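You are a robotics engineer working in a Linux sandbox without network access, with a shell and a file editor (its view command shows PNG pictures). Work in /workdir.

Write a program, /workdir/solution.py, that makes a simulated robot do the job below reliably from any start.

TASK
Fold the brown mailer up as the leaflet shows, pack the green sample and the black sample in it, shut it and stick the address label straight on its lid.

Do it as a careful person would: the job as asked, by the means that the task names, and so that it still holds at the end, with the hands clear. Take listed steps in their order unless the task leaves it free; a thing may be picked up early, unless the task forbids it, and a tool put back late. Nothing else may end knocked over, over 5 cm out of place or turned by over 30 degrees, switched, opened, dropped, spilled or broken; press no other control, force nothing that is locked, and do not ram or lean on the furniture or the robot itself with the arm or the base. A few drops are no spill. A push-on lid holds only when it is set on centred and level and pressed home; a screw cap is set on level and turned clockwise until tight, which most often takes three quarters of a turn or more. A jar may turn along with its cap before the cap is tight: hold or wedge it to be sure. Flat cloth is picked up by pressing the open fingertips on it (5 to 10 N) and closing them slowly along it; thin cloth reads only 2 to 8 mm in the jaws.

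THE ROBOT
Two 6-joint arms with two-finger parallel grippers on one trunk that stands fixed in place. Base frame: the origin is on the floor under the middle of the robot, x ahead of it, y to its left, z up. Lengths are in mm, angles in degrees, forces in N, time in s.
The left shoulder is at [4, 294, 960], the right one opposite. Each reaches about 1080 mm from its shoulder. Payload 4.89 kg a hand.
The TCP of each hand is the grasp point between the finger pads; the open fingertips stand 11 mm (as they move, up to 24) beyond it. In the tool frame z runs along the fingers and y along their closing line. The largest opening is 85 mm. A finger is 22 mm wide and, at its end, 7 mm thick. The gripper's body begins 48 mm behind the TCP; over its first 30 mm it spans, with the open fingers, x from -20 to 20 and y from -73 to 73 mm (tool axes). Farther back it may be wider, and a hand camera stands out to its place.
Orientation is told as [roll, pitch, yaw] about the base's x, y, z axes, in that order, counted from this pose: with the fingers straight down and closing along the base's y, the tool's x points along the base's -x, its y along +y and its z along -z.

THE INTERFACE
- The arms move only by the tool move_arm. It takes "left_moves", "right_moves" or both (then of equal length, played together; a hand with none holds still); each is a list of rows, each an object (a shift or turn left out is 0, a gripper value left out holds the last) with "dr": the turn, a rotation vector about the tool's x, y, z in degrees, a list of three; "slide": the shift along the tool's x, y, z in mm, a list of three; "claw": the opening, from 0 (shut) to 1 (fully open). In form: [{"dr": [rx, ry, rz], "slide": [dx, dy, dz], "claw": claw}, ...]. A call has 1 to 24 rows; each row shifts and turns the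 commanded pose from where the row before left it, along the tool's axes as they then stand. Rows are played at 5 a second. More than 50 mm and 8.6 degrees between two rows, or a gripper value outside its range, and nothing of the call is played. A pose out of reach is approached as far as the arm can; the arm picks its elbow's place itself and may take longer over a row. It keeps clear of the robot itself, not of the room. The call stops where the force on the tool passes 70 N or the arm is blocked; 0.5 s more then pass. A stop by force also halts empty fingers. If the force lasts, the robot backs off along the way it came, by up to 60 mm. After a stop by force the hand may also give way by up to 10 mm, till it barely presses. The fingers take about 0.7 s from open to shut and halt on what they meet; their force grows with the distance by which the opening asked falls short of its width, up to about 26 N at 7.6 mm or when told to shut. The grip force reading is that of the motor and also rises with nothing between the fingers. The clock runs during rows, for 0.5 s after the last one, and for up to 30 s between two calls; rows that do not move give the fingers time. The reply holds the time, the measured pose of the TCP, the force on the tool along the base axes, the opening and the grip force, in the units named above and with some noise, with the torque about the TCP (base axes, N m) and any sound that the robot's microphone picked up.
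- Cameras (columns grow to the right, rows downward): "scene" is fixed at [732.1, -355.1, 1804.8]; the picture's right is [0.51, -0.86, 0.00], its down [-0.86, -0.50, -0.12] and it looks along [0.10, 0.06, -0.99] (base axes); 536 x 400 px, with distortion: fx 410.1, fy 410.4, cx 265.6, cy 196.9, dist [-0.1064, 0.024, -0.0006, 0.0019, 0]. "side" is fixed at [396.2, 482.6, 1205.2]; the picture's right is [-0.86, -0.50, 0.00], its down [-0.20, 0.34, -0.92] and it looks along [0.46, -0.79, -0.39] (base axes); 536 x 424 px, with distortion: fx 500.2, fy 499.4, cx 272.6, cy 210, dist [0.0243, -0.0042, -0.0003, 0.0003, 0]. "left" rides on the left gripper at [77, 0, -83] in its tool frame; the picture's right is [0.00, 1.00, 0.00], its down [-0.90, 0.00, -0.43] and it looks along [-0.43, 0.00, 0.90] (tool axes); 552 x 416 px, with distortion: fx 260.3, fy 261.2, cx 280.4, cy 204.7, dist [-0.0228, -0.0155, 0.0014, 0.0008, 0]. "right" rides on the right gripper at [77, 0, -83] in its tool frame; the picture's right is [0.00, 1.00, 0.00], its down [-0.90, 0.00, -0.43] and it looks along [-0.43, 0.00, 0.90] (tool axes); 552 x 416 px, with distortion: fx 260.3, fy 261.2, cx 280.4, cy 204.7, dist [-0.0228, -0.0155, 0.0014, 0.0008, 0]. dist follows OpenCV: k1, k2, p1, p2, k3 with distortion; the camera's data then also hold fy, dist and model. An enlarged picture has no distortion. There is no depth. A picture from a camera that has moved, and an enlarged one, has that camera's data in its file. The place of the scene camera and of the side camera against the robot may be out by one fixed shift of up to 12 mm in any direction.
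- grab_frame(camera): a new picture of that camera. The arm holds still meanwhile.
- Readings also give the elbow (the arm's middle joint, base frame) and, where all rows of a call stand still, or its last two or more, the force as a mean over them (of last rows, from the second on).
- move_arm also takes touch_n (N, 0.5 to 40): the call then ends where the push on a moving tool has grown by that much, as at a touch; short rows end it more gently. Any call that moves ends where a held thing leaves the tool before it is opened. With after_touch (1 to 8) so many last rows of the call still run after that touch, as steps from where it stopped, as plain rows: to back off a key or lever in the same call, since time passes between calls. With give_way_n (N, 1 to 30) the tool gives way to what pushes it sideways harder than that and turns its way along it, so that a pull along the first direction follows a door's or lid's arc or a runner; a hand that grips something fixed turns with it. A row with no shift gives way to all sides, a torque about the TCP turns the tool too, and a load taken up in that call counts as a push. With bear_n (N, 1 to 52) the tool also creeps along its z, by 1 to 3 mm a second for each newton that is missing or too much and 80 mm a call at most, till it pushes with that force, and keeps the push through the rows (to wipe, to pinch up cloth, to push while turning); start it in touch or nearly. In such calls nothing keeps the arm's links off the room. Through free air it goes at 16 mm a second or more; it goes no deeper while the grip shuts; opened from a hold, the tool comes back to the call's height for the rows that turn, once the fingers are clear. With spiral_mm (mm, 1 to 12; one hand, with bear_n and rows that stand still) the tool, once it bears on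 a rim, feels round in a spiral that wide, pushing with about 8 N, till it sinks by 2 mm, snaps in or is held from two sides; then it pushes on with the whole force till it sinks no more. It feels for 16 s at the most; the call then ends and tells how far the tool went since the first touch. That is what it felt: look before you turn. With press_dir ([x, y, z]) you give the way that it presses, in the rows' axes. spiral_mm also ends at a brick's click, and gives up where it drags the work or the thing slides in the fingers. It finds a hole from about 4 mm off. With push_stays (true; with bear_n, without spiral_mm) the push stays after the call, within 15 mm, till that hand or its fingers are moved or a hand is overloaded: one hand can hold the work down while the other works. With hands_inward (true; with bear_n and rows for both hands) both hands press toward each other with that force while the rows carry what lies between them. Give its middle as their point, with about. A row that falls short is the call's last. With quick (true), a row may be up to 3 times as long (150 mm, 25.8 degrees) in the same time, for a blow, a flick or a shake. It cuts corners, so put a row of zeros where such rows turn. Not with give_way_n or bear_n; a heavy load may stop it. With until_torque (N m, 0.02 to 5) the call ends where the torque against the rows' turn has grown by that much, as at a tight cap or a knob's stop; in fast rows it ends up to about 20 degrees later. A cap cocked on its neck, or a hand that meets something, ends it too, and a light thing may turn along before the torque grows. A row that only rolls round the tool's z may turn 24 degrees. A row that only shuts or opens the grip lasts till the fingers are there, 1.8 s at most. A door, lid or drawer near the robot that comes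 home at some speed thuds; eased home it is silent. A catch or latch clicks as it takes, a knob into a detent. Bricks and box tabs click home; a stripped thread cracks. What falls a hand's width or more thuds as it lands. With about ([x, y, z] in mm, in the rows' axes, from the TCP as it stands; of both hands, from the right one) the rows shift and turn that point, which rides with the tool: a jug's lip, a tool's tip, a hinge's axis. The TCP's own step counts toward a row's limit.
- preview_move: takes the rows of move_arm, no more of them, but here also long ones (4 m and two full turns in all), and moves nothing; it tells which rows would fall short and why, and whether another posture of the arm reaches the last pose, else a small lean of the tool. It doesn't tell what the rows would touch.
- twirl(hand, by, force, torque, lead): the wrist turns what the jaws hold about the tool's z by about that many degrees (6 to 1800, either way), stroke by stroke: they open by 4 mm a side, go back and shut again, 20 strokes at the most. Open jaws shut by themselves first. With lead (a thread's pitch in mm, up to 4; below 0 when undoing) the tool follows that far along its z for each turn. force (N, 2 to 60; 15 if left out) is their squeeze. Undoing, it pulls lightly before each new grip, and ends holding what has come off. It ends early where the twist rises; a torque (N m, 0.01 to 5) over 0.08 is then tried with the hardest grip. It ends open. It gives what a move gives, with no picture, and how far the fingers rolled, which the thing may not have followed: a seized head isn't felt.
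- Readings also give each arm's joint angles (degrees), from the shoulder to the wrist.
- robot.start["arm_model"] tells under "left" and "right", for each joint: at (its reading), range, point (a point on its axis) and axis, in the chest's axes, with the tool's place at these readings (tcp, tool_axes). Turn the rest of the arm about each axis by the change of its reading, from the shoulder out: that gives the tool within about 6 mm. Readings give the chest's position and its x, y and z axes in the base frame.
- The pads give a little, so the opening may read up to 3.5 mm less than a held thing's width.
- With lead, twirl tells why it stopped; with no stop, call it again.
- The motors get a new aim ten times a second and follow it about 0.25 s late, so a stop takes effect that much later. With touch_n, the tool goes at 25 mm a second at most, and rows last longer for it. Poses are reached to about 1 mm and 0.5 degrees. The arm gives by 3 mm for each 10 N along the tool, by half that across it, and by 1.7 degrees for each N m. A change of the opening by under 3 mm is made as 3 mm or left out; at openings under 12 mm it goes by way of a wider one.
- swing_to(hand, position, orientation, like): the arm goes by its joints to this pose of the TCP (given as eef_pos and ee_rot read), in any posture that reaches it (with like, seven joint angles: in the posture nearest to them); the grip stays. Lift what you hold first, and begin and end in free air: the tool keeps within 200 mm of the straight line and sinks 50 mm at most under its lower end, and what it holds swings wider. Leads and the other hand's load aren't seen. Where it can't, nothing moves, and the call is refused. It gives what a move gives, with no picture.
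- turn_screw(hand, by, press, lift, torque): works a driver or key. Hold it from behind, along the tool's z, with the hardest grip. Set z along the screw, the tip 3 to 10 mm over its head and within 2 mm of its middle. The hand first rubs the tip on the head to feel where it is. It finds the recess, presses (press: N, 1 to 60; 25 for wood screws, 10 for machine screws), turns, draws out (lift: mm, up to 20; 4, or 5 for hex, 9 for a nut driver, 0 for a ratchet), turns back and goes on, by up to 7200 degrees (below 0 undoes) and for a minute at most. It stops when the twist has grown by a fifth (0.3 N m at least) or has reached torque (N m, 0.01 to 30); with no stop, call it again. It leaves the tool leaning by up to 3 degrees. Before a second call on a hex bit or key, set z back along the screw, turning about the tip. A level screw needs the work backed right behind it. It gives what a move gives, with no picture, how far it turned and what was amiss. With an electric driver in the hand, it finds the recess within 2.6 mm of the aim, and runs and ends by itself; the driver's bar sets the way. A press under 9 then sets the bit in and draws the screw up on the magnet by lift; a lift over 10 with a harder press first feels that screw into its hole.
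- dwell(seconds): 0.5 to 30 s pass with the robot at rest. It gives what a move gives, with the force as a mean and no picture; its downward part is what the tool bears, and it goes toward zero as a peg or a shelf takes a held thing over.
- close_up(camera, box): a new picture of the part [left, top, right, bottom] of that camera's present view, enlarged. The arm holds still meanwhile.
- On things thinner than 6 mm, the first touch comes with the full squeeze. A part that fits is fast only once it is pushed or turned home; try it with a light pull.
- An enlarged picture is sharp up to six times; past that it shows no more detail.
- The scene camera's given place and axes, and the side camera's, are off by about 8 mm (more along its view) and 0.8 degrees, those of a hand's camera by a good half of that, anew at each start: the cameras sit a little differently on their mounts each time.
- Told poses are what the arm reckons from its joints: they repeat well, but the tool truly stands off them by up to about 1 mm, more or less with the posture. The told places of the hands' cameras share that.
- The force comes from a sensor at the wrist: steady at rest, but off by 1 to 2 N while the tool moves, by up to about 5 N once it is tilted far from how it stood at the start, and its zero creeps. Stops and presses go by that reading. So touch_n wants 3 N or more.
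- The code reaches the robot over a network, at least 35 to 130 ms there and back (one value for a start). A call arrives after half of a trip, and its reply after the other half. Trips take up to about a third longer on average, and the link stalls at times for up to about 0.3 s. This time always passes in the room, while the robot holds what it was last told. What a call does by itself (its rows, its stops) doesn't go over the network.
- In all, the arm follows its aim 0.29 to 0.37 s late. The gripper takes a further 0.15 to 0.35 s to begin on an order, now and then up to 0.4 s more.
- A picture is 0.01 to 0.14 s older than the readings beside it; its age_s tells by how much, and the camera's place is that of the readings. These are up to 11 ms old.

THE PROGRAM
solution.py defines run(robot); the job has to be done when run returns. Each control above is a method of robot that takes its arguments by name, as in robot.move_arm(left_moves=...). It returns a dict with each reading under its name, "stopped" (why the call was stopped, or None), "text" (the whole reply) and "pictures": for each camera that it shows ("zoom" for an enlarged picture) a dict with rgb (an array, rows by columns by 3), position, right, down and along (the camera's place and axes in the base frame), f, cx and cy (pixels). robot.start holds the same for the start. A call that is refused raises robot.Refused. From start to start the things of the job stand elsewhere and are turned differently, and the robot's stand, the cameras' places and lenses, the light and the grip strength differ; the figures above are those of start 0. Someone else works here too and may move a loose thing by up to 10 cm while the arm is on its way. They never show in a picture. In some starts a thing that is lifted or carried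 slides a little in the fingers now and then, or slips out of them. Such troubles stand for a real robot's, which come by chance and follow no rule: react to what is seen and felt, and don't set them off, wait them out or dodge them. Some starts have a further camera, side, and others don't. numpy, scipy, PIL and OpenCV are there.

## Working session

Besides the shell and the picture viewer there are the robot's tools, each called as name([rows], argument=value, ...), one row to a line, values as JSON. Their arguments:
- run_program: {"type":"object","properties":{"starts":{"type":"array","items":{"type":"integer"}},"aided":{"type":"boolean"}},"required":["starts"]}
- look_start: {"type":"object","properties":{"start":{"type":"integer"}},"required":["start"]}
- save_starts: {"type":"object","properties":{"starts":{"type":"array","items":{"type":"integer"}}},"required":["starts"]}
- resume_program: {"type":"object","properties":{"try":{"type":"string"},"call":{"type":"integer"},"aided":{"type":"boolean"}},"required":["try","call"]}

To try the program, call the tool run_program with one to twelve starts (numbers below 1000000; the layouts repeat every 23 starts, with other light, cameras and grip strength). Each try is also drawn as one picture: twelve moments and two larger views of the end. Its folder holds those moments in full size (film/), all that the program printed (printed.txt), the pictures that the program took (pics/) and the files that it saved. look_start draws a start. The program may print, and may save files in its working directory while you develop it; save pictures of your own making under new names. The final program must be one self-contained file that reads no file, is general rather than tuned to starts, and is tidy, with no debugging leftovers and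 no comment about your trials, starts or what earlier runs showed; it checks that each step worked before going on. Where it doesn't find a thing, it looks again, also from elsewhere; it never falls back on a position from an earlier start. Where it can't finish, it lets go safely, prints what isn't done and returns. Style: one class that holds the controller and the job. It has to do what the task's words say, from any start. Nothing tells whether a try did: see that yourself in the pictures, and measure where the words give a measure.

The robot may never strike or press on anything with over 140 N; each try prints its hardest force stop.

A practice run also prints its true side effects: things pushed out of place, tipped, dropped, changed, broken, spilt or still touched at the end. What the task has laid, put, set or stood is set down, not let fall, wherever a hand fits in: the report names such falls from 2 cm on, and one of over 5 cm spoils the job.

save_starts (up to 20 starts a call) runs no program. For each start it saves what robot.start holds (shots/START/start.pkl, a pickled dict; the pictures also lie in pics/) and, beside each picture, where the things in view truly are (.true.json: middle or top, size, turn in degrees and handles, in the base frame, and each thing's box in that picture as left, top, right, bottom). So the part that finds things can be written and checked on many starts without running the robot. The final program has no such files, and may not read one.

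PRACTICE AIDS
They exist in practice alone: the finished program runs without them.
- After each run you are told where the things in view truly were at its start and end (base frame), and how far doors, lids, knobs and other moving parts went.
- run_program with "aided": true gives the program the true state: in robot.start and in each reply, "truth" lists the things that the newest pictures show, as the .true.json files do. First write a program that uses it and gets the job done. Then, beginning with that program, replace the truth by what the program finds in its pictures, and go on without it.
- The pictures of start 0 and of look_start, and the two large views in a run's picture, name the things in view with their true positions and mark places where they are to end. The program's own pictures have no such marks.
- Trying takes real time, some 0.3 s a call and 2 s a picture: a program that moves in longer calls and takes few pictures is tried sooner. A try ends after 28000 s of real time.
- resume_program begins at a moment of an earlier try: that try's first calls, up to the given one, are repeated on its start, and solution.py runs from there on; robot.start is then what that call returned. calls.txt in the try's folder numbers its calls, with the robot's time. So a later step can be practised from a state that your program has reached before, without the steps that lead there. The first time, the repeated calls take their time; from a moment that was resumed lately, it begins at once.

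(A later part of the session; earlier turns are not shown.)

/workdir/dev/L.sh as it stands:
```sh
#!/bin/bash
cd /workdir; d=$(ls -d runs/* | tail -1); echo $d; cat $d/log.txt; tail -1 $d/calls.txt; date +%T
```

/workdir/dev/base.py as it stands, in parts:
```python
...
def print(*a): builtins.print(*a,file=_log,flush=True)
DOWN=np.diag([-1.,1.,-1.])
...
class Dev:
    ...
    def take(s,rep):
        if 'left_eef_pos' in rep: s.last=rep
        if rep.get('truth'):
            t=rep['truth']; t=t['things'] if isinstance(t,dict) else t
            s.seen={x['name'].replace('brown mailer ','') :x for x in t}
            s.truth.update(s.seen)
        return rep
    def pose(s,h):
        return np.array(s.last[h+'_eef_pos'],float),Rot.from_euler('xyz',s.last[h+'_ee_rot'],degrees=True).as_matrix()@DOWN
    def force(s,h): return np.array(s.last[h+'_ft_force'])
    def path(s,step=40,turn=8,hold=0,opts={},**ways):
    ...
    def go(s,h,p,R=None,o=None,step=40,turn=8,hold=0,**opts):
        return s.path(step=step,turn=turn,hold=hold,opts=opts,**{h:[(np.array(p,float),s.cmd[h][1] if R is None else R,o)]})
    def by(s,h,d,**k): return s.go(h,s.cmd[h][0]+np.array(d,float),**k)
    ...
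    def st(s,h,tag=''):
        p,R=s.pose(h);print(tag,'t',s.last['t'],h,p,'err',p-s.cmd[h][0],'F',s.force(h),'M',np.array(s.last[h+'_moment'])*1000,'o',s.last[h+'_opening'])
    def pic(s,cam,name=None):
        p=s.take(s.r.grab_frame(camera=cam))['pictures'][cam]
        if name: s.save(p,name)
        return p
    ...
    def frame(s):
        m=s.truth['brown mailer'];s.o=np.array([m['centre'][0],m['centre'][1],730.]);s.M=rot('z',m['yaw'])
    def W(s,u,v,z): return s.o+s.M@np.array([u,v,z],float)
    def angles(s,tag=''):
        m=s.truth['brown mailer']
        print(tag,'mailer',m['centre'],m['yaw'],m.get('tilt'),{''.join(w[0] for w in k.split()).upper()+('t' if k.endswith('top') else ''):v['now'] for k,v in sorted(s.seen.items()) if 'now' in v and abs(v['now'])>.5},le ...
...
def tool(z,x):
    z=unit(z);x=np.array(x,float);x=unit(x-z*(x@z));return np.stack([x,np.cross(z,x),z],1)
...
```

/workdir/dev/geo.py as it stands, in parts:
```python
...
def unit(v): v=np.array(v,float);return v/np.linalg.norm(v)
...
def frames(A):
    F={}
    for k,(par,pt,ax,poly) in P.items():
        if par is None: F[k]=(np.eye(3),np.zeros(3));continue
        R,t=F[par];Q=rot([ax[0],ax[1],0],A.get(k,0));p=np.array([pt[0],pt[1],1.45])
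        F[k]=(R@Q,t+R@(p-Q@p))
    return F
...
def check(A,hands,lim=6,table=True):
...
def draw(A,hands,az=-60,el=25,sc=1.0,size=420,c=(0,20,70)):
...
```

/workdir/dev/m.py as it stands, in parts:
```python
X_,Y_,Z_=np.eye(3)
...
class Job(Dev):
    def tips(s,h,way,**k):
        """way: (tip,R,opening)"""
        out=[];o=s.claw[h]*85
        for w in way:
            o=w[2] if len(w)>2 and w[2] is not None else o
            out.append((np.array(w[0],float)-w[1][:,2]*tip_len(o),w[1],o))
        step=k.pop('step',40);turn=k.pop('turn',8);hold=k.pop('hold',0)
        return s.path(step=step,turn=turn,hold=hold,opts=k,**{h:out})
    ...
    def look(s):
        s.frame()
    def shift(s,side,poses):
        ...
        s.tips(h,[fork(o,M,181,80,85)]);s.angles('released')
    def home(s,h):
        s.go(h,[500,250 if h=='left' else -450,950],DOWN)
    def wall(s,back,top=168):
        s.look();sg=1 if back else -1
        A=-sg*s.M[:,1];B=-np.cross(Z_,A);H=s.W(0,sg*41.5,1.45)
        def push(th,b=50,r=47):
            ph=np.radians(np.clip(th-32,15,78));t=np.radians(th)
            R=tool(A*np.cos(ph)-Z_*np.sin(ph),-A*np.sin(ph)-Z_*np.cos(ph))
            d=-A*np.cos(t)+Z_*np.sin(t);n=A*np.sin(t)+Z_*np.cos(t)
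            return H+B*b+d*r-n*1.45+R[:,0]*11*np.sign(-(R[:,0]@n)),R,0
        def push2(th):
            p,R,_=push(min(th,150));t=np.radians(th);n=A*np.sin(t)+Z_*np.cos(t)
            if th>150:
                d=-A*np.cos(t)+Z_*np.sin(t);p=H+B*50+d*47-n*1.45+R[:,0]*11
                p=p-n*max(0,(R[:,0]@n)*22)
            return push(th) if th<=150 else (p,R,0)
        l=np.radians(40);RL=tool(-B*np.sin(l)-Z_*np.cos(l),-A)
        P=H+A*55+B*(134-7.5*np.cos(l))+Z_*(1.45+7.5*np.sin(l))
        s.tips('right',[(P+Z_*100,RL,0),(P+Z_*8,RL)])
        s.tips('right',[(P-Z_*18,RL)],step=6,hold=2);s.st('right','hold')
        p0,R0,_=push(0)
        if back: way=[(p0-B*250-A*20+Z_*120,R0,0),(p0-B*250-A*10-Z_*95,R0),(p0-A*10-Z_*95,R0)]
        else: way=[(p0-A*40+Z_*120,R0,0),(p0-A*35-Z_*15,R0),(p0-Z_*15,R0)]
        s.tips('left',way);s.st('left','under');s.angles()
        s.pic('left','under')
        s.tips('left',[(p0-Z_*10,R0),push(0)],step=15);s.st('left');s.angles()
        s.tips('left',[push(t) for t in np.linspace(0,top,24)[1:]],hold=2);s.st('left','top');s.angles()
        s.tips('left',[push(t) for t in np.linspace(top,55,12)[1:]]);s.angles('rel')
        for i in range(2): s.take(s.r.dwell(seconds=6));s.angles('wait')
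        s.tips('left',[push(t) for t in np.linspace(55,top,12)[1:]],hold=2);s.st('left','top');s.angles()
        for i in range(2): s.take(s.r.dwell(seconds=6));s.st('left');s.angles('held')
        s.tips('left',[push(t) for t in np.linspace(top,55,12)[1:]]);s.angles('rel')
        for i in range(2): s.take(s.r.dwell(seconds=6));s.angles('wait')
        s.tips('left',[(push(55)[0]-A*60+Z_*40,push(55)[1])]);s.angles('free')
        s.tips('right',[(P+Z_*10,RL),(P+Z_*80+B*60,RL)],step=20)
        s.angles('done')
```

```bash
/workdir/dev/L.sh
```

```text
runs/013_start19
 mailer [641.0, -170.0, 731.0] -94.0 0 {'BW': 74.5, 'LBE': -10.1, 'LFE': 1.3, 'L': 0.8, 'TF': 1.4} 16
hold t 86.3 right [ 645.1 -314.9  753.6] err [ 0.7 -0.6 15.5] F [-8.9  5.9 42.7] M [ 80. 350. 140.] o 0.0
under t 91.3 left [ 523.  -212.   709.7] err [-0.2 -0.1 -0.9] F [1.7 1.1 1.9] M [ -10.  360. -100.] o 0.0
 mailer [641.0, -170.0, 732.0] -94.0 0 {'BW': 74.5, 'LFE': 1.3, 'L': 0.8, 'RBE': -10.1, 'RWTt': 2.2} 16
 t 92.5 left [ 523.5 -212.   724.2] err [ 0.3 -0.1 -1.4] F [1.1 1.  1.4] M [   0.  290. -100.] o 0.0
 mailer [641.0, -170.0, 732.0] -94.0 0 {'BW': 74.5, 'FW': 1.7, 'LFE': 1.3, 'L': 0.8, 'RBE': -10.1, 'RWTt': 2.2} 16
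top t 99.0 left [ 615.5 -218.6  785.7] err [ 0.1 -0.3  1.7] F [-1.4  0.   4. ] M [ 10. -40.  20.] o 0.0
 mailer [648.0, -169.0, 732.0] -96.0 0 {'BW': 74.5, 'FW': 134.3, 'L': 0.8, 'RBE': -10.5, 'RWTt': 3.3, 'TF': 1.3} 16
rel mailer [648.0, -169.0, 732.0] -96.0 0 {'BW': 74.5, 'FW': 71.1, 'L': 0.8, 'RBE': -10.5, 'RWTt': 3.2} 16
wait mailer [648.0, -169.0, 732.0] -96.0 0 {'BW': 74.5, 'FW': 71.1, 'L': 0.8, 'RBE': -10.5, 'RWTt': 3.1} 16
wait mailer [648.0, -169.0, 732.0] -96.0 0 {'BW': 74.5, 'FW': 71.1, 'L': 0.8, 'RBE': -10.5, 'RWTt': 2.9} 16
top t 118.6 left [ 615.5 -218.3  784.7] err [0.1 0.  0.7] F [-2.2 -1.1  4.4] M [ 10. -40.   0.] o 0.0
 mailer [648.0, -169.0, 732.0] -96.0 0 {'BW': 74.5, 'FW': 134.9, 'LFE': -0.6, 'L': 0.8, 'RBE': -10.5, 'RFE': -0.7, 'RWTt': 2.9, 'TF': 1.3} 16
 t 125.1 left [ 615.4 -218.2  784.1] err [0.  0.1 0.1] F [-2.1 -0.7  3.5] M [-40.  10. -10.] o 0.0
held mailer [648.0, -169.0, 732.0] -96.0 0 {'BW': 74.5, 'FW': 135.3, 'LFE': -1.2, 'L': 0.8, 'RBE': -10.5, 'RFE': -1.2, 'RWTt': 2.9, 'TF': 1.3} 16
 t 131.7 left [ 615.5 -218.2  783.9] err [ 0.1  0.1 -0.1] F [-2.2 -1.   3.2] M [-40. -10.   0.] o 0.0
held mailer [649.0, -169.0, 732.0] -96.0 0 {'BW': 74.5, 'FW': 135.5, 'LFE': -1.4, 'L': 0.8, 'RBE': -10.5, 'RFE': -1.4, 'RWTt': 2.9, 'TF': 1.3} 16
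rel mailer [649.0, -169.0, 732.0] -96.0 0 {'BW': 74.5, 'FW': 80.5, 'LFE': -1.4, 'L': 0.8, 'RBE': -10.5, 'RFE': -1.4, 'RWTt': 2.9} 16
wait mailer [649.0, -169.0, 732.0] -96.0 0 {'BW': 74.5, 'FW': 80.4, 'LFE': -1.4, 'L': 0.7, 'RBE': -10.5, 'RFE': -1.4, 'RWTt': 2.9} 16
wait mailer [649.0, -169.0, 732.0] -96.0 0 {'BW': 74.5, 'FW': 80.4, 'LFE': -1.3, 'L': 0.7, 'RBE': -10.5, 'RFE': -1.4, 'RWTt': 2.9} 16
free mailer [649.0, -169.0, 732.0] -96.0 0 {'BW': 74.5, 'FW': 80.4, 'LFE': -1.3, 'L': 0.7, 'RBE': -10.5, 'RFE': -1.4, 'RWTt': 2.9, 'TF': 1.3} 16
done mailer [647.0, -169.0, 731.0] -96.0 0 {'BW': 74.4, 'FW': 80.4, 'LFE': -1.3, 'L': 0.7, 'RBE': -10.5, 'RFE': -1.4, 'RWTt': 1.3, 'TF': 1.3} 16
 mailer [647.0, -169.0, 731.0] -96.0 0 {'BW': 74.4, 'FW': 80.4, 'L': 0.7, 'RBE': -10.5, 'RFE': -1.4, 'RWTt': 1.3, 'TF': 1.3} 16
57 154.5 s grab_frame
17:51:51
```

```bash
cd /workdir && cat runs/013_start19/calls.txt | tail -22 | tr '\n' ';'; cat > dev/r.py <<'EOF'
def run(robot):
    s=Job(robot);s.pic('scene');s.frame();s.angles()
    A=s.M[:,1];B=-np.cross(Z_,A);H=s.W(0,-41.5,1.45)
    def push(th,b=50,r=47):
            ph=np.radians(np.clip(th-32,15,78));t=np.radians(th)
            R=tool(A*np.cos(ph)-Z_*np.sin(ph),-A*np.sin(ph)-Z_*np.cos(ph))
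            d=-A*np.cos(t)+Z_*np.sin(t);n=A*np.sin(t)+Z_*np.cos(t)
            return H+B*b+d*r-n*1.45+R[:,0]*11*np.sign(-(R[:,0]@n)),R,0
    s.cmd['left']=s.pose('left')
    for T in (1,10,20,30):
        s.tips('left',[push(t) for t in np.linspace(70,137,8)]);t0=s.last['t']
        s.take(s.r.dwell(seconds=T));s.st('left');s.angles('held %d'%T)
        s.tips('left',[push(t) for t in np.linspace(137,70,8)],hold=2);s.angles('rel')
EOF
cat dev/base.py dev/m.py dev/r.py > solution.py
```

```text
36 77.7 s grab_frame;37 81.7 s move_arm;38 84.2 s move_arm;39 86.3 s move_arm;40 91.3 s move_arm;41 91.4 s grab_frame;42 92.5 s move_arm;43 98.1 s move_arm;44 99.0 s move_arm;45 102.1 s move_arm;46 108.7 s dwell;47 115.2 s dwell;48 118.6 s move_arm;49 125.1 s dwell;50 131.7 s dwell;51 134.7 s move_arm;52 141.3 s dwell;53 147.9 s dwell;54 149.0 s move_arm;55 151.1 s move_arm;56 154.4 s move_arm;57 154.5 s grab_frame;
```

resume_program(try="runs/013_start19", call=51, aided=true)

```text
start 19: the program ran to its end; ended at 225 s after 13 calls; force stops 0; side effects: ml mailer right side is still touched; picture: runs/014_start19/film.png
truly, at the start (base frame, mm): brown mailer middle [732.0, -298.0, 731.0], turned 67.0 degrees; green sample middle [799.0, 75.0, 738.0], turned 1.0 degrees; brown mailer inside top [729.0, -297.0, 733.0], turned 67.0 degrees; black sample middle [932.0, 37.0, 738.0], turned 160.0 degrees; address label middle [809.0, -570.0, 806.0], turned -59.0 degrees; brown mailer left lid wing middle [567.0, -329.0, 731.0], turned to 0.0 degrees (shut 90.0, open 0.0); brown mailer left back ear middle [630.0, -361.0, 731.0], turned to 0.0 degrees (shut 90.0, open 0.0); brown mailer left inner wall middle [662.0, -462.0, 731.0], turned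 to -0.0 degrees (shut 90.0, open 0.0); brown mailer tuck flap middle [543.0, -217.0, 731.0], turned to -0.0 degrees (shut 90.0, open 0.0); brown mailer left wall top middle [675.0, -432.0, 731.0], turned to -0.0 degrees (shut 90.0, open 0.0); brown mailer lid middle [603.0, -243.0, 731.0], turned to -0.0 degrees (shut 90.0, open 0.0); brown mailer left outer wall middle [688.0, -402.0, 731.0], turned to -0.0 degrees (shut 90.0, open 0.0); brown mailer back wall middle [667.0, -270.0, 731.0], turned to -0.0 degrees (shut 90.0, open 0.0); brown mailer left front ear middle [757.0, -415.0, 731.0], turned to -0.0 degrees (shut 90.0, open 0.0); brown mailer right lid wing middle [641.0, -158.0, 731.0], turned to 0.0 degrees (shut 90.0, open 0.0); brown mailer right back ear middle [707.0, -181.0, 731.0], turned to 0.0 degrees (shut 90.0, open 0.0)
truly, at the end (base frame, mm): brown mailer middle [651.0, -170.0, 732.0], turned -97.0 degrees; green sample middle [799.0, 75.0, 738.0], turned 1.0 degrees; brown mailer inside top [654.0, -170.0, 733.0], turned -97.0 degrees; black sample middle [932.0, 37.0, 738.0], turned 160.0 degrees; address label middle [809.0, -570.0, 806.0], turned -59.0 degrees; brown mailer right wall top middle [633.0, -315.0, 731.0], turned to 2.8 degrees (shut 90.0, open 0.0); brown mailer right inner wall middle [630.0, -346.0, 733.0], turned to -0.0 degrees (shut 90.0, open 0.0); brown mailer right outer wall middle [637.0, -282.0, 731.0], turned to -0.3 degrees (shut 90.0, open 0.0); brown mailer right back ear middle [691.0, -273.0, 757.0], turned to -10.4 degrees (shut 90.0, open 0.0); brown mailer right front ear middle [593.0, -261.0, 759.0], turned to -1.3 degrees (shut 90.0, open 0.0); brown mailer front wall middle [605.0, -164.0, 760.0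], turned to 81.0 degrees (shut 90.0, open 0.0); brown mailer right lid wing middle [706.0, -270.0, 826.0], turned to 0.0 degrees (shut 90.0, open 0.0); brown mailer back wall middle [700.0, -176.0, 760.0], turned to 74.5 degrees (shut 90.0, open 0.0); brown mailer left front ear middle [616.0, -68.0, 759.0], turned to -1.3 degrees (shut 90.0, open 0.0); brown mailer lid middle [718.0, -178.0, 827.0], turned to 0.7 degrees (shut 90.0, open 0.0); brown mailer left outer wall middle [664.0, -58.0, 732.0], turned to 0.1 degrees (shut 90.0, open 0.0)
truly, parts that move: brown mailer left lid wing turns from 90 (shut) to 0 (open) degrees: 0 at the start, 0 to 0 on the way, -0 at the end; brown mailer left back ear turns from 90 (shut) to 0 (open) degrees: 0 at the start, -10.1 to 0 on the way, -10.1 at the end; brown mailer left inner wall turns from 90 (shut) to 0 (open) degrees: -0 at the start, -0 to -0 on the way, 0 at the end; brown mailer tuck flap turns from 90 (shut) to 0 (open) degrees: -0 at the start, -0 to 1.4 on the way, 1.2 at the end; brown mailer left wall top turns from 90 (shut) to 0 (open) degrees: -0 at the start, -0 to -0 on the way, -0 at the end; brown mailer lid turns from 90 (shut) to 0 (open) degrees: -0 at the start, -0 to 0.8 on the way, 0.7 at the end; brown mailer left outer wall turns from 90 (shut) to 0 (open) degrees: -0 at the start, -0 to 0.1 on the way, 0.1 at the end; brown mailer back wall turns from 90 (shut) to 0 (open) degrees: -0 at the start, -0 to 74.5 on the way, 74.5 at the end
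```

```bash
/workdir/dev/L.sh
```

```text
runs/014_start19
 mailer [649.0, -169.0, 732.0] -96.0 0 {'BW': 74.5, 'FW': 80.5, 'LFE': -1.4, 'L': 0.8, 'RBE': -10.5, 'RFE': -1.4, 'RWTt': 2.9} 16
 t 139.7 left [ 619.2 -216.2  786.6] err [-0.8  0.   0.8] F [-2.9 -0.8  2.9] M [-40.  70. -10.] o 0.0
held 1 mailer [649.0, -169.0, 732.0] -96.0 0 {'BW': 74.5, 'FW': 135.8, 'LFE': -1.7, 'L': 0.7, 'RBE': -10.5, 'RFE': -1.8, 'RWTt': 2.9, 'TF': 1.3} 16
rel mailer [649.0, -169.0, 732.0] -96.0 0 {'BW': 74.5, 'FW': 80.6, 'LFE': -1.4, 'L': 0.7, 'RBE': -10.5, 'RFE': -1.4, 'RWTt': 2.9} 16
 t 156.9 left [ 619.8 -216.2  786.3] err [-0.2  0.   0.5] F [-2.3  0.2  3.4] M [-150.  -10.  -30.] o 0.0
held 10 mailer [649.0, -169.0, 732.0] -97.0 0 {'BW': 74.5, 'FW': 136.1, 'LFE': -2.2, 'L': 0.7, 'RBE': -10.4, 'RFE': -2.1, 'RWTt': 2.9, 'TF': 1.3} 16
rel mailer [649.0, -169.0, 732.0] -97.0 0 {'BW': 74.5, 'FW': 81.0, 'LFE': -1.3, 'L': 0.7, 'RBE': -10.4, 'RFE': -1.3, 'RWTt': 2.9} 16
 t 184.2 left [ 619.6 -216.1  786.9] err [-0.4  0.1  1.1] F [-2.5  0.3  2.6] M [-110.  -70.  -10.] o 0.0
held 20 mailer [650.0, -170.0, 732.0] -97.0 0 {'BW': 74.5, 'FW': 135.1, 'LFE': -1.3, 'L': 0.7, 'RBE': -10.4, 'RFE': -1.3, 'RWTt': 2.8, 'TF': 1.2} 16
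rel mailer [650.0, -170.0, 732.0] -97.0 0 {'BW': 74.5, 'FW': 81.0, 'LFE': -1.3, 'L': 0.7, 'RBE': -10.4, 'RFE': -1.3, 'RWTt': 2.8} 16
 t 221.4 left [ 619.2 -216.2  786.5] err [-0.8  0.   0.7] F [-1.4  0.5  2.6] M [-100.  110.    0.] o 0.0
held 30 mailer [651.0, -170.0, 732.0] -97.0 0 {'BW': 74.5, 'FW': 135.0, 'LFE': -1.3, 'L': 0.7, 'RBE': -10.4, 'RFE': -1.3, 'RWTt': 2.8, 'TF': 1.2} 16
rel mailer [651.0, -170.0, 732.0] -97.0 0 {'BW': 74.5, 'FW': 81.0, 'LFE': -1.3, 'L': 0.7, 'RBE': -10.4, 'RFE': -1.3, 'RWTt': 2.8} 16
64 224.9 s move_arm
17:55:22
```

```bash
cd /workdir
cat > /tmp/c1.py <<'EOF'
import sys;sys.path.insert(0,'/workdir/dev')
from geo import *
U,V,Z=np.eye(3)
def lean(s,l,fw=0,x=-V):
    return tool(-s*U*np.tan(np.radians(l))+V*np.tan(np.radians(fw))-Z,x)
def ear(s,f,a,rho=27):
    a=np.radians(a);d=s*U*np.cos(a)+f*V*np.sin(a);n=-s*U*np.sin(a)+f*V*np.cos(a)
    return s*U*79.9-f*V*41.5+Z*13+rho*d-n*(1.45+5.3*abs(np.sin(a))+11*abs(np.cos(a))),lean(s,45),0
hold=(np.array([-35,-12,7.3]),lean(-1,35,5),0)
ims=[]
for f,n,o in((1,'Efr',{}),(-1,'Ekr',{'Efr':85})):
  for a in (-15,0,45,90,120,145):
    A={'K':88,'F':88,n:a,'Efl':85,'Ekl':85,**o}
    print(n,a,check(A,[ear(1,f,a),hold],lim=4))
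ims.append(draw(A,[ear(1,f,a),hold],az=-70,el=35))
# chain
A={'K':88,'F':90,'Efl':85,'Ekl':85,'Efr':88,'Ekr':88}
hold=(np.array([-45,-41.5,30]),lean(-1,25,0,-U),2.9)
def two(lo,up):
    lo=np.array([lo[0],-6,lo[1]]);up=np.array([up[0],-6,up[1]]);y=unit(lo-up)
    return (lo+up)/2,tool(np.array([y[2],0,-y[0]]),-V),np.linalg.norm(lo-up)
for b,lo in ((65,(84.8,30)),(90,(84.8,28)),(115,(84.8,25)),(140,(84.8,25)),(160,(84.8,24)),(180,(84.8,24))):
    B=dict(A,Or=90,Pr=b/2,Ir=b/2);R,t=frames(B)['Ir'];r=np.interp(b,[65,120,180],[50,44,36])
    c=R@np.array([149.1+r,0,0])+t
    h=two(lo,(c[0],c[2]));print(b,c.round(),'w %.0f lean %.0f'%(h[2],np.degrees(np.arctan2(-h[1][0,2],-h[1][2,2]))),check(B,[h,hold],lim=3))
    if b in(65,115,180): ims.append(draw(B,[h,hold],az=-80,el=25))
cv2.imwrite('/workdir/tmp/a.png',np.hstack(ims))
EOF
python3 /tmp/c1.py
```

```text
Efr -15 0pad+-Efr:-3.6 0fol+-Efr:-6.9 0pad--Efr:-3.3 0fol--Efr:1.5 1pad+-B:-0.7 1fol+-Efl:-7.5 1fol+-Ekl:3.1 1lnk+-Efl:-12.6 1lnk+-Ekl:-1.3 1pad--B:2.6 hh 87 lnk- pad-
Efr 0 0pad+-Efr:-1.2 0fol+-Efr:-4.0 0pad--Efr:-0.8 0pad--Or:3.4 0fol--Efr:3.6 1pad+-B:-0.7 1fol+-Efl:-7.5 1fol+-Ekl:3.1 1lnk+-Efl:-12.6 1lnk+-Ekl:-1.3 1pad--B:2.6 hh 90 lnk- pad-
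Efr 45 0pad+-Efr:-0.0 0pad--Efr:2.0 0pad--Or:3.1 1pad+-B:-0.7 1fol+-Efl:-7.5 1fol+-Ekl:3.1 1lnk+-Efl:-12.6 1lnk+-Ekl:-1.3 1pad--B:2.6 hh 91 lnk- pad-
Efr 90 0pad+-Efr:-0.1 0pad--Efr:3.5 0pad--Or:3.8 1pad+-B:-0.7 1fol+-Efl:-7.5 1fol+-Ekl:3.1 1lnk+-Efl:-12.6 1lnk+-Ekl:-1.3 1pad--B:2.6 hh 76 lnk- pad-
Efr 120 0pad+-Efr:0.3 0pad--B:3.0 0pad--Efr:3.0 1pad+-B:-0.7 1fol+-Efl:-7.5 1fol+-Ekl:3.1 1lnk+-Efl:-12.6 1lnk+-Ekl:-1.3 1pad--B:2.6 hh 69 lnk- pad-
Efr 145 0pad+-Efr:0.3 0pad--B:3.6 0pad--Efr:2.2 1pad+-B:-0.7 1fol+-Efl:-7.5 1fol+-Ekl:3.1 1lnk+-Efl:-12.6 1lnk+-Ekl:-1.3 1pad--B:2.6 hh 64 lnk- pad-
Ekr -15 0pad+-Ekr:-3.6 0fol+-Ekr:-6.9 0lnk+-Wr:-0.9 0pad--Ekr:-3.3 0fol--Ekr:1.5 1pad+-B:-0.7 1fol+-Efl:-7.5 1fol+-Ekl:3.1 1lnk+-Efl:-12.6 1lnk+-Ekl:-1.3 1pad--B:2.6 hh 87 lnk- pad-
Ekr 0 0pad+-Ekr:-1.2 0fol+-Ekr:-4.0 0lnk+-Wr:3.5 0pad--Ekr:-0.8 0pad--Or:3.4 0fol--Ekr:3.6 1pad+-B:-0.7 1fol+-Efl:-7.5 1fol+-Ekl:3.1 1lnk+-Efl:-12.6 1lnk+-Ekl:-1.3 1pad--B:2.6 hh 90 lnk- pad-
Ekr 45 0pad+-Ekr:-0.1 0pad--Ekr:2.0 0pad--Or:3.1 1pad+-B:-0.7 1fol+-Efl:-7.5 1fol+-Ekl:3.1 1lnk+-Efl:-12.6 1lnk+-Ekl:-1.3 1pad--B:2.6 hh 91 lnk- pad-
Ekr 90 0pad+-Ekr:-0.4 0pad--Ekr:3.3 0pad--Or:3.8 1pad+-B:-0.7 1fol+-Efl:-7.5 1fol+-Ekl:3.1 1lnk+-Efl:-12.6 1lnk+-Ekl:-1.3 1pad--B:2.6 hh 76 lnk- pad-
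Ekr 120 0pad+-Efr:3.3 0pad+-Ekr:-0.0 0fol+-Efr:0.9 0pad--B:3.0 0pad--Efr:3.1 0pad--Ekr:2.3 0body-Wr:1.6 1pad+-B:-0.7 1fol+-Efl:-7.5 1fol+-Ekl:3.1 1lnk+-Efl:-12.6 1lnk+-Ekl:-1.3 1pad--B:2.6 hh 69 lnk- pad-
Ekr 145 0pad+-Ekr:0.3 0fol+-Efr:3.6 0pad--B:3.6 0pad--Ekr:1.6 0fol--Efr:3.1 0body-Wr:-6.1 1pad+-B:-0.7 1fol+-Efl:-7.5 1fol+-Ekl:3.1 1lnk+-Efl:-12.6 1lnk+-Ekl:-1.3 1pad--B:2.6 hh 64 lnk- pad-
65 [35.  0. 89.] w 77 lean 50 0pad+-Ir:-0.1 0pad--Efr:1.6 0pad--Ekr:1.5 0pad--Or:0.4 1pad+-F:0.0 1fol+-F:2.0 1lnk+-F:2.8 1lnk+-Efl:-0.9 1pad--F:-0.0 1fol--F:2.0 1lnk--F:2.8 1lnk--Efl:2.8 hh 61 pad+ lnk+
90 [31.  0. 67.] w 66 lean 36 0pad+-Ir:-0.1 0pad--Efr:1.5 0pad--Ekr:1.4 0pad--Or:0.3 1pad+-F:0.0 1fol+-F:2.0 1lnk+-F:2.8 1lnk+-Efl:-0.9 1pad--F:-0.0 1fol--F:2.0 1lnk--F:2.8 1lnk--Efl:2.8 hh 49 pad+ fol+
115 [37.  0. 47.] w 53 lean 24 0pad+-Ir:-0.2 0pad--Efr:1.3 0pad--Ekr:1.3 0pad--Or:0.1 1pad+-F:0.0 1fol+-F:2.0 1lnk+-F:2.8 1lnk+-Efl:-0.9 1pad--F:-0.0 1fol--F:2.0 1lnk--F:2.8 1lnk--Efl:2.8 hh 53 pad+ pad+
140 [49.  0. 32.] w 36 lean 11 0pad+-Ir:0.3 0pad--Efr:1.8 0pad--Ekr:1.8 0pad--Or:-0.1 1pad+-F:0.0 1fol+-F:2.0 1lnk+-F:2.8 1lnk+-Efl:-0.9 1pad--F:-0.0 1fol--F:2.0 1lnk--F:2.8 1lnk--Efl:2.8 hh 70 fol+ lnk+
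160 [62.  0. 26.] w 23 lean 5 0pad+-Ir:0.2 0pad--Efr:1.9 0pad--Ekr:1.9 0pad--Or:0.0 1pad+-F:0.0 1fol+-F:2.0 1lnk+-F:2.8 1lnk+-Efl:-0.9 1pad--F:-0.0 1fol--F:2.0 1lnk--F:2.8 1lnk--Efl:2.8 hh 70 lnk+ body
180 [75.  0. 25.] w 10 lean 3 0pad+-Efr:2.3 0pad+-Pr:-2.1 0pad+-Ir:-2.1 0fol+-Pr:0.3 0fol+-Ir:0.3 0lnk+-Pr:2.7 0lnk+-Ir:2.7 0pad--Efr:1.9 0pad--Ekr:2.0 0pad--Or:0.0 0pad--Pr:2.1 1pad+-F:0.0 1fol+-F:2.0 1lnk+-F:2.8 1lnk+-Efl:-0.9 1pad--F:-0.0 1fol--F:2.0 1lnk--F:2.8 1lnk--Efl:2.8 hh 75 lnk+ body
```

View /workdir/tmp/a.png

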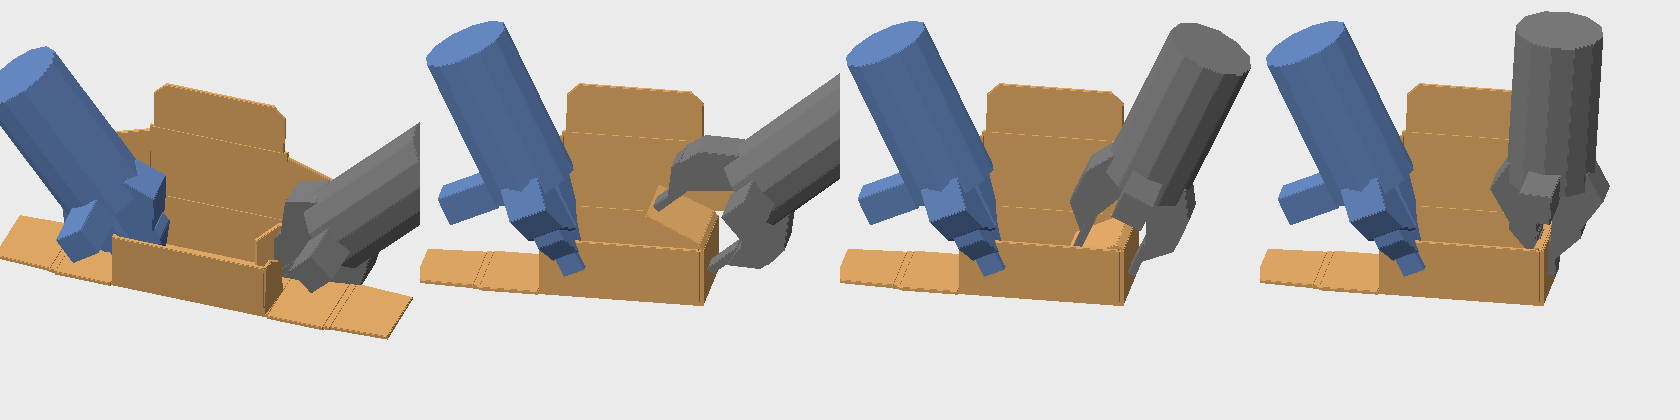

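```bash
cd /workdir && python3 - <<'EOF'
s=open('dev/m.py').read()
s=s[:s.index("    def home(")]+'''    def home(s,h):
        s.go(h,[520,200 if h=='left' else -450,980],DOWN)
    def press(s,h,P,R,F=38):
        s.tips(h,[(P+Z_*8,R,0)],hold=2);f0=s.force(h)
        s.tips(h,[(P-Z_*F/2.4+[-3,0,0],R)],step=6,hold=2);f=s.force(h)-f0
        s.by(h,[f[0]/3,f[1]/3,0],hold=2);s.st(h,'hold')
    def lean(s,side,l,fw=0,x=None):
        U,V=s.M[:,0],s.M[:,1]
        return tool(-side*U*np.tan(np.radians(l))+V*np.tan(np.radians(fw))-Z_,-V if x is None else x)
    def wall(s,back):
        s.look();sg=1 if back else -1
        A=-sg*s.M[:,1];B=-np.cross(Z_,A);H=s.W(0,sg*41.5,1.45)
        def push(th,b=50,r=47):
            ph=np.radians(np.clip(th-32,15,78));t=np.radians(th)
            R=tool(A*np.cos(ph)-Z_*np.sin(ph),-A*np.sin(ph)-Z_*np.cos(ph))
            d=-A*np.cos(t)+Z_*np.sin(t);n=A*np.sin(t)+Z_*np.cos(t)
            return H+B*b+d*r-n*1.45-R[:,0]*11,R,0
        def push(th,b=50,r=47):
            ph=np.radians(np.clip(th-32,15,78));t=np.radians(th)
            R=tool(A*np.cos(ph)-Z_*np.sin(ph),-A*np.sin(ph)-Z_*np.cos(ph))
            d=-A*np.cos(t)+Z_*np.sin(t);n=A*np.sin(t)+Z_*np.cos(t)
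            return H+B*b+d*r-n*1.45+R[:,0]*11,R,0
        l=np.radians(40);RL=tool(-B*np.sin(l)-Z_*np.cos(l),-A)
        P=H+A*55+B*(134-7.5*np.cos(l))+Z_*(1.45+7.5*np.sin(l))
        s.tips('right',[(P+Z_*100,RL,0)]);s.press('right',P,RL)
        p0,R0,_=push(0)
        if back: way=[(p0-B*250-A*20+Z_*120,R0,0),(p0-B*250-A*10-Z_*95,R0),(p0-A*10-Z_*95,R0)]
        else: way=[(p0-A*40+Z_*120,R0,0),(p0-A*35-Z_*15,R0),(p0-Z_*15,R0)]
        s.tips('left',way)
        s.tips('left',[(p0-Z_*10,R0),push(0)],step=15)
        s.tips('left',[push(t) for t in np.linspace(0,135,21)[1:]],hold=2);s.st('left','135');s.angles()
        f0=s.force('left')
        for th in range(140,171,4):
            s.tips('left',[push(th)],hold=2);s.st('left',str(th));s.angles()
            if np.linalg.norm(s.force('left')-f0)>6: break
        s.take(s.r.dwell(seconds=6));s.angles('held')
        s.tips('left',[push(t) for t in np.linspace(th,80,10)[1:]]+[(push(80)[0]-A*60+Z_*40,push(80)[1])]);s.angles('free')
        s.tips('right',[(P+Z_*10,RL),(P+Z_*80+B*60,RL)],step=20)
        s.angles('done')
    def ears(s,side):
        s.look();U,V=s.M[:,0],s.M[:,1]
        F,Hd=('right','left') if side>0 else ('left','right')
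        RH=s.lean(-side,18,6);P=s.W(-side*18,-8,5.3)
        s.tips(Hd,[(s.W(-side*120,-40,150),RH,0),(P+Z_*90-V*10,RH)]);s.press(Hd,P,RH,35)
        for f in(1,-1):
            def ear(a,rho=27):
                t=np.radians(a);d=side*U*np.cos(t)+f*V*np.sin(t);n=-side*U*np.sin(t)+f*V*np.cos(t)
                return s.W(side*79.9,-f*41.5,13.5)+rho*d-n*(1.45+5*abs(np.sin(t))+11*abs(np.cos(t))),s.lean(side,48,0 if f>0 else np.interp(a,[45,120],[0,8])),0
            p,R,_=ear(0)
            s.tips(F,[(s.W(side*175,-f*68,60),R,0),(s.W(side*135,-f*68,16),R),(p-f*V*14,R)])
            s.tips(F,[ear(a) for a in np.linspace(0,145,15)],hold=8);s.st(F,'ear');s.angles()
            s.tips(F,[ear(a) for a in (130,110,90,70)]+[(s.W(side*140,-f*18,25),R),(s.W(side*175,-f*18,60),R)]);s.angles('free')
        s.tips(F,[(s.W(side*200,-40,150),R)])
        s.tips(Hd,[(P+Z_*10,RH),(P+Z_*90-V*10,RH),(s.W(-side*170,-40,150),RH)],step=25);s.angles('ears done')
EOF'''[:-3]
open('dev/m.py','w').write(s)
EOF
cat > dev/r.py <<'EOF'
def run(robot):
    s=Job(robot);s.pic('scene');s.frame();s.angles()
    try:
        s.wall(True)
        s.home('left')
        s.shift(-1,[(682,-150,135),(682,-150,180),(680,-150,225),(685,-150,277)])
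        s.look();s.tips('right',[(s.W(-180,0,230),s.cmd['right'][1]),(s.W(180,-20,230),DOWN)])
        s.wall(False)
        s.tips('left',[(s.W(-120,-90,150),DOWN)]);s.pic('scene')
        s.ears(1);s.ears(-1)
        s.pic('scene','end')
    except Quit: pass
EOF
cat dev/base.py dev/m.py dev/r.py > solution.py; python3 -c "import ast;ast.parse(open('solution.py').read())"
```

```text
(no output)
```

resume_program(try="runs/010_start19", call=8, aided=true)

```text
start 19: the program ran to its end; ended at 187 s after 67 calls; force stops 0; side effects: none; picture: runs/015_start19/film.png
truly, at the start (base frame, mm): brown mailer middle [732.0, -298.0, 731.0], turned 67.0 degrees; green sample middle [799.0, 75.0, 738.0], turned 1.0 degrees; brown mailer inside top [729.0, -297.0, 733.0], turned 67.0 degrees; black sample middle [932.0, 37.0, 738.0], turned 160.0 degrees; address label middle [809.0, -570.0, 806.0], turned -59.0 degrees; brown mailer left lid wing middle [567.0, -329.0, 731.0], turned to 0.0 degrees (shut 90.0, open 0.0); brown mailer left back ear middle [630.0, -361.0, 731.0], turned to 0.0 degrees (shut 90.0, open 0.0); brown mailer left inner wall middle [662.0, -462.0, 731.0], turned to -0.0 degrees (shut 90.0, open 0.0); brown mailer tuck flap middle [543.0, -217.0, 731.0], turned to -0.0 degrees (shut 90.0, open 0.0); brown mailer left wall top middle [675.0, -432.0, 731.0], turned to -0.0 degrees (shut 90.0, open 0.0); brown mailer lid middle [603.0, -243.0, 731.0], turned to -0.0 degrees (shut 90.0, open 0.0); brown mailer left outer wall middle [688.0, -402.0, 731.0], turned to -0.0 degrees (shut 90.0, open 0.0); brown mailer back wall middle [667.0, -270.0, 731.0], turned to -0.0 degrees (shut 90.0, open 0.0); brown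 mailer left front ear middle [757.0, -415.0, 731.0], turned to -0.0 degrees (shut 90.0, open 0.0); brown mailer right lid wing middle [641.0, -158.0, 731.0], turned to 0.0 degrees (shut 90.0, open 0.0); brown mailer right back ear middle [707.0, -181.0, 731.0], turned to 0.0 degrees (shut 90.0, open 0.0)
truly, at the end (base frame, mm): brown mailer middle [666.0, -147.0, 731.0], turned -91.0 degrees; green sample middle [799.0, 77.0, 738.0], turned -3.0 degrees; brown mailer inside top [670.0, -147.0, 733.0], turned -91.0 degrees; black sample middle [932.0, 37.0, 738.0], turned 160.0 degrees; address label middle [809.0, -570.0, 806.0], turned -59.0 degrees; brown mailer right lid wing middle [725.0, -241.0, 827.0], turned to 0.0 degrees (shut 90.0, open 0.0); brown mailer right front ear middle [634.0, -234.0, 762.0], turned to 65.4 degrees (shut 90.0, open 0.0); brown mailer left inner wall middle [667.0, 31.0, 732.0], turned to 0.0 degrees (shut 90.0, open 0.0); brown mailer left lid wing middle [727.0, -55.0, 827.0], turned to -0.0 degrees (shut 90.0, open 0.0); brown mailer right inner wall middle [664.0, -325.0, 732.0], turned to -0.0 degrees (shut 90.0, open 0.0); brown mailer right wall top middle [664.0, -293.0, 732.0], turned to 1.2 degrees (shut 90.0, open 0.0); brown mailer right back ear middle [695.0, -232.0, 762.0], turned to 74.5 degrees (shut 90.0, open 0.0); brown mailer left wall top middle [667.0, -1.0, 732.0], turned to -0.1 degrees (shut 90.0, open 0.0); brown mailer right outer wall middle [664.0, -260.0, 732.0], turned to 0.1 degrees (shut 90.0, open 0.0); brown mailer left front ear middle [637.0, -62.0, 762.0], turned to 75.7 degrees (shut 90.0, open 0.0); brown mailer left outer wall middle [667.0, -34.0, 732.0], turned to 0.0 degrees (shut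 90.0, open 0.0)
truly, parts that move: brown mailer left lid wing turns from 90 (shut) to 0 (open) degrees: 0 at the start, 0 to 0 on the way, -0 at the end; brown mailer left back ear turns from 90 (shut) to 0 (open) degrees: 0 at the start, -12.6 to 136.8 on the way, 74.1 at the end; brown mailer left inner wall turns from 90 (shut) to 0 (open) degrees: -0 at the start, -0 to 0.3 on the way, 0 at the end; brown mailer tuck flap turns from 90 (shut) to 0 (open) degrees: -0 at the start, -0 to 1.4 on the way, 1.3 at the end; brown mailer left wall top turns from 90 (shut) to 0 (open) degrees: -0 at the start, -0.1 to 2.8 on the way, -0.1 at the end; brown mailer lid turns from 90 (shut) to 0 (open) degrees: -0 at the start, -0.1 to 9.9 on the way, 0.7 at the end; brown mailer left outer wall turns from 90 (shut) to 0 (open) degrees: -0 at the start, -0.2 to -0 on the way, 0 at the end; brown mailer back wall turns from 90 (shut) to 0 (open) degrees: -0 at the start, -0 to 142.3 on the way, 78.4 at the end
```

```bash
/workdir/dev/L.sh | cut -c1-230
```

```text
runs/015_start19
 mailer [693.0, -186.0, 732.0] 86.0 0 {} 16
hold t 25.0 right [ 695.5 -330.8  753.7] err [ 2.5 -1.9 13.4] F [-2.7  2.5 32.8] M [-30. 260. 110.] o 0.0
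135 t 38.5 left [ 664.7 -234.1  788.5] err [0.2 0.  1.5] F [-2.9  1.8  1.9] M [-90. -10.   0.] o 0.0
 mailer [696.0, -186.0, 732.0] 85.0 0 {'BW': 132.3, 'LBE': -0.7, 'LFE': 1.4, 'LWTt': 2.8, 'L': 0.8, 'TF': 1.4} 16
140 t 39.8 left [ 667.1 -234.2  786.4] err [-0.3  0.1  2.4] F [-3.   2.2  3.7] M [-40.   0.  10.] o 0.0
 mailer [696.0, -186.0, 732.0] 85.0 0 {'BW': 136.1, 'LBE': -2.0, 'LFE': 1.4, 'LWTt': 2.8, 'L': 0.8, 'RBE': -1.7, 'TF': 1.4} 16
144 t 41.1 left [ 668.7 -234.4  784.8] err [-0.8  0.1  3.3] F [-4.   2.1  5. ] M [-90. -20.  10.] o 0.0
 mailer [696.0, -186.0, 732.0] 85.0 0 {'BW': 138.7, 'LBE': -5.1, 'LFE': 1.4, 'LWTt': 2.8, 'L': 0.8, 'RBE': -4.8, 'TF': 1.4} 16
148 t 42.4 left [ 670.3 -234.7  783. ] err [-1.1 -0.1  4.2] F [-5.4  2.7  8.1] M [-40. -40.   0.] o 0.0
 mailer [696.0, -186.0, 732.0] 85.0 0 {'BW': 141.4, 'LBE': -9.4, 'LFE': 1.4, 'LWTt': 2.8, 'L': 0.8, 'RBE': -9.4, 'TF': 1.4} 16
held mailer [696.0, -186.0, 732.0] 84.0 0 {'BW': 142.3, 'LBE': -12.6, 'LFE': 1.4, 'LWTt': 2.8, 'L': 0.8, 'RBE': -12.6, 'TF': 1.4} 16
free mailer [696.0, -186.0, 732.0] 84.0 0 {'BW': 83.3, 'LBE': -1.0, 'LFE': 1.4, 'LWTt': 2.8, 'L': 0.8, 'TF': 1.4} 16
done mailer [696.0, -186.0, 732.0] 84.0 0 {'BW': 83.2, 'LBE': -1.0, 'LFE': 1.4, 'LWTt': 1.3, 'L': 0.8, 'RBE': -1.0, 'TF': 1.4} 16
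down t 62.2 right [ 676.5 -372.7  742.2] err [0.2 0.3 0.2] F [-0.5  0.   0. ] M [ 10. -60.  10.] o 85.3
forked t 64.0 right [ 676.9 -372.7  745.9] err [0.6 0.3 0.8] F [-0.4 -0.2  0.2] M [ 30. -40.  10.] o 77.1
 mailer [696.0, -186.0, 731.0] 84.0 0 {'BW': 83.2, 'LBE': -1.0, 'LFE': 1.4, 'LWTt': 1.3, 'L': 0.8, 'TF': 1.4} 16
wedged t 65.5 right [ 677.2 -364.7  745.7] err [0.  0.3 1. ] F [-0.2  0.1 -0.2] M [-10. -20.  10.] o 77.1
 mailer [696.0, -186.0, 731.0] 84.0 0 {'BW': 83.1, 'LBE': -1.0, 'LFE': 1.4, 'LWTt': 1.1, 'L': 0.8, 'TF': 1.4} 16
moved t 68.6 right [ 809.  -276.4  744.9] err [-0.3  0.9  0.2] F [-0.1 -0.1 -0.3] M [-20. -10. -10.] o 77.7
(682, -150, 135) mailer [699.0, -143.0, 732.0] 129.0 0 {'BW': 80.7, 'LBE': -1.0, 'LFE': 1.4, 'L': 0.8, 'TF': 1.4} 16
moved t 71.6 right [ 861.2 -149.6  744.9] err [-0.8  0.4  0.2] F [-0.2 -0.3  0.5] M [50.  0. 20.] o 77.7
(682, -150, 180) mailer [689.0, -132.0, 732.0] 174.0 0 {'BW': 79.6, 'LBE': -1.0, 'LFE': 1.4, 'L': 0.8, 'RBE': -1.0, 'TF': 1.4} 16
moved t 74.5 right [806.6 -22.8 745.1] err [-0.7 -0.1  0.4] F [ 1.2 -0.9  1.9] M [ 50. 110.  20.] o 77.7
(680, -150, 225) mailer [670.0, -133.0, 732.0] -141.0 0 {'BW': 79.2, 'LBE': -1.0, 'LFE': 1.3, 'L': 0.8, 'RBE': -1.0, 'TF': 1.3} 16
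moved t 77.6 right [662.2  29.2 745. ] err [-0.9  0.5  0.3] F [ 0.2  0.7 -0.1] M [-90.  40.  10.] o 77.7
(685, -150, 277) mailer [664.0, -147.0, 732.0] -90.0 0 {'BW': 77.8, 'LBE': -1.0, 'LFE': 1.3, 'L': 0.8, 'RBE': -1.0, 'TF': 1.3} 16
released mailer [664.0, -147.0, 731.0] -90.0 0 {'BW': 77.8, 'LBE': -1.0, 'LFE': 1.3, 'L': 0.8, 'TF': 1.3} 16
hold t 91.5 right [ 676.5 -290.5  753.9] err [ 2.5 -0.6 13.6] F [ 0.6  2.1 34.2] M [ 80. 280. 140.] o 0.0
135 t 102.6 left [ 638.1 -197.2  788.8] err [-0.8 -0.2  1.8] F [-2.   0.7  3.3] M [ 10. -10.  30.] o 0.0
 mailer [665.0, -147.0, 732.0] -90.0 0 {'BW': 77.8, 'FW': 131.4, 'L': 0.7, 'RBE': -1.0, 'RWTt': 3.0, 'TF': 1.3} 16
140 t 103.9 left [ 640.3 -197.3  786. ] err [-1.5 -0.3  2. ] F [-3.1  0.3  3.9] M [ 30. -50.  20.] o 0.0
 mailer [665.0, -147.0, 732.0] -90.0 0 {'BW': 77.8, 'FW': 135.9, 'LFE': -1.4, 'L': 0.7, 'RBE': -1.0, 'RFE': -1.8, 'RWTt': 3.0, 'TF': 1.3} 16
144 t 105.2 left [ 642.3 -197.4  784.2] err [-1.6 -0.4  2.7] F [-3.9  0.9  6.1] M [ 40. -40.  20.] o 0.0
 mailer [665.0, -147.0, 732.0] -90.0 0 {'BW': 77.8, 'FW': 139.1, 'LFE': -4.9, 'L': 0.7, 'RBE': -1.0, 'RFE': -5.2, 'RWTt': 3.0, 'TF': 1.3} 16
148 t 106.5 left [ 643.8 -197.2  782.6] err [-2.  -0.2  3.8] F [-5.4  2.1  7.7] M [ -10. -120.   20.] o 0.0
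 mailer [666.0, -147.0, 732.0] -90.0 0 {'BW': 77.8, 'FW': 141.6, 'LFE': -9.3, 'L': 0.7, 'RBE': -1.0, 'RFE': -9.3, 'RWTt': 3.0, 'TF': 1.3} 16
152 t 107.9 left [ 645.2 -197.3  780.8] err [-2.4 -0.3  4.8] F [-6.8  2.4  8.7] M [-10. -50.  20.] o 0.0
 mailer [666.0, -147.0, 732.0] -90.0 0 {'BW': 77.8, 'FW': 144.2, 'LFE': -15.0, 'L': 0.7, 'RBE': -1.0, 'RFE': -15.0, 'RWTt': 2.9, 'TF': 1.3} 16
held mailer [666.0, -147.0, 732.0] -91.0 0 {'BW': 77.8, 'FW': 145.3, 'LFE': -19.5, 'L': 0.7, 'RBE': -1.0, 'RFE': -19.5, 'RWTt': 2.9, 'TF': 1.3} 16
free mailer [666.0, -147.0, 732.0] -91.0 0 {'BW': 77.8, 'FW': 86.1, 'LFE': -7.2, 'L': 0.7, 'RBE': -0.9, 'RFE': -7.2, 'RWTt': 2.9, 'TF': 1.3} 16
done mailer [666.0, -147.0, 731.0] -91.0 0 {'BW': 77.8, 'FW': 86.1, 'LFE': -7.2, 'L': 0.7, 'RBE': -0.9, 'RFE': -7.2, 'RWTt': 1.3, 'TF': 1.3} 16
hold t 129.3 left [ 654.3 -120.9  756.3] err [ 1.6 -0.9 12.8] F [ 1.1 -0.7 22.8] M [-170.  110.   50.] o 0.0
ear t 136.5 right [ 649.  -229.3  759.6] err [-0.5  0.7  0. ] F [1.9 0.5 0.4] M [-120.  140.   80.] o 0.0
 mailer [666.0, -147.0, 731.0] -91.0 0 {'BW': 77.8, 'FW': 83.0, 'LBE': -1.0, 'LFE': -7.2, 'RBE': -0.9, 'RFE': 141.2, 'RWTt': 1.3} 16
free mailer [666.0, -147.0, 731.0] -91.0 0 {'BW': 77.8, 'FW': 80.4, 'LBE': -1.0, 'LFE': -7.2, 'L': 0.7, 'RFE': 76.6, 'RWTt': 1.2} 16
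ear t 147.0 right [ 677.5 -229.5  759.1] err [ 0.1  0.9 -0.4] F [ 0.4 -0.2  0.5] M [-140.  140.   80.] o 0.0
 mailer [666.0, -147.0, 731.0] -91.0 0 {'BW': 82.3, 'FW': 80.4, 'LBE': -1.0, 'LFE': -7.2, 'RBE': 137.2, 'RFE': 76.6, 'RWTt': 1.2} 16
free mailer [666.0, -147.0, 731.0] -91.0 0 {'BW': 79.3, 'FW': 80.4, 'LBE': -1.0, 'LFE': -7.2, 'L': 0.7, 'RFE': 76.6, 'RWTt': 1.2} 16
ears done mailer [666.0, -147.0, 731.0] -91.0 0 {'LBE': -1.0, 'LFE': -7.2, 'RFE': 76.6, 'RWTt': 1.2} 16
hold t 161.8 right [ 653.8 -171.4  756.9] err [ 2.   0.4 13.4] F [-0.4 -1.  32.1] M [ 80. 480.  70.] o 0.0
ear t 170.2 left [651.5 -63.8 760.6] err [-0.9 -0.4  1. ] F [-1.   3.1  0.7] M [-210.  -80.  140.] o 0.0
 mailer [666.0, -147.0, 731.0] -91.0 0 {'BW': 79.2, 'FW': 80.8, 'LBE': -0.9, 'LFE': 136.9, 'RBE': 74.5, 'RFE': 65.4} 16
free mailer [666.0, -147.0, 731.0] -91.0 0 {'BW': 79.2, 'FW': 80.1, 'LFE': 75.7, 'L': 0.7, 'RBE': 74.5, 'RFE': 65.4} 16
ear t 179.8 left [679.1 -64.5 760.1] err [-1.2 -0.5  0.6] F [-2.   2.4  0.6] M [-170.  -80.  150.] o 0.0
 mailer [666.0, -147.0, 731.0] -91.0 0 {'BW': 83.3, 'FW': 80.1, 'LBE': 136.8, 'LFE': 75.7, 'RBE': 74.5, 'RFE': 65.4} 16
free mailer [666.0, -147.0, 731.0] -91.0 0 {'BW': 78.4, 'FW': 80.1, 'LFE': 75.7, 'L': 0.7, 'RBE': 74.5, 'RFE': 65.4} 16
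ears done mailer [666.0, -147.0, 731.0] -91.0 0 {'LFE': 75.7, 'RBE': 74.5, 'RFE': 65.4, 'RWTt': 1.2} 16
75 186.6 s grab_frame
18:02:30
```

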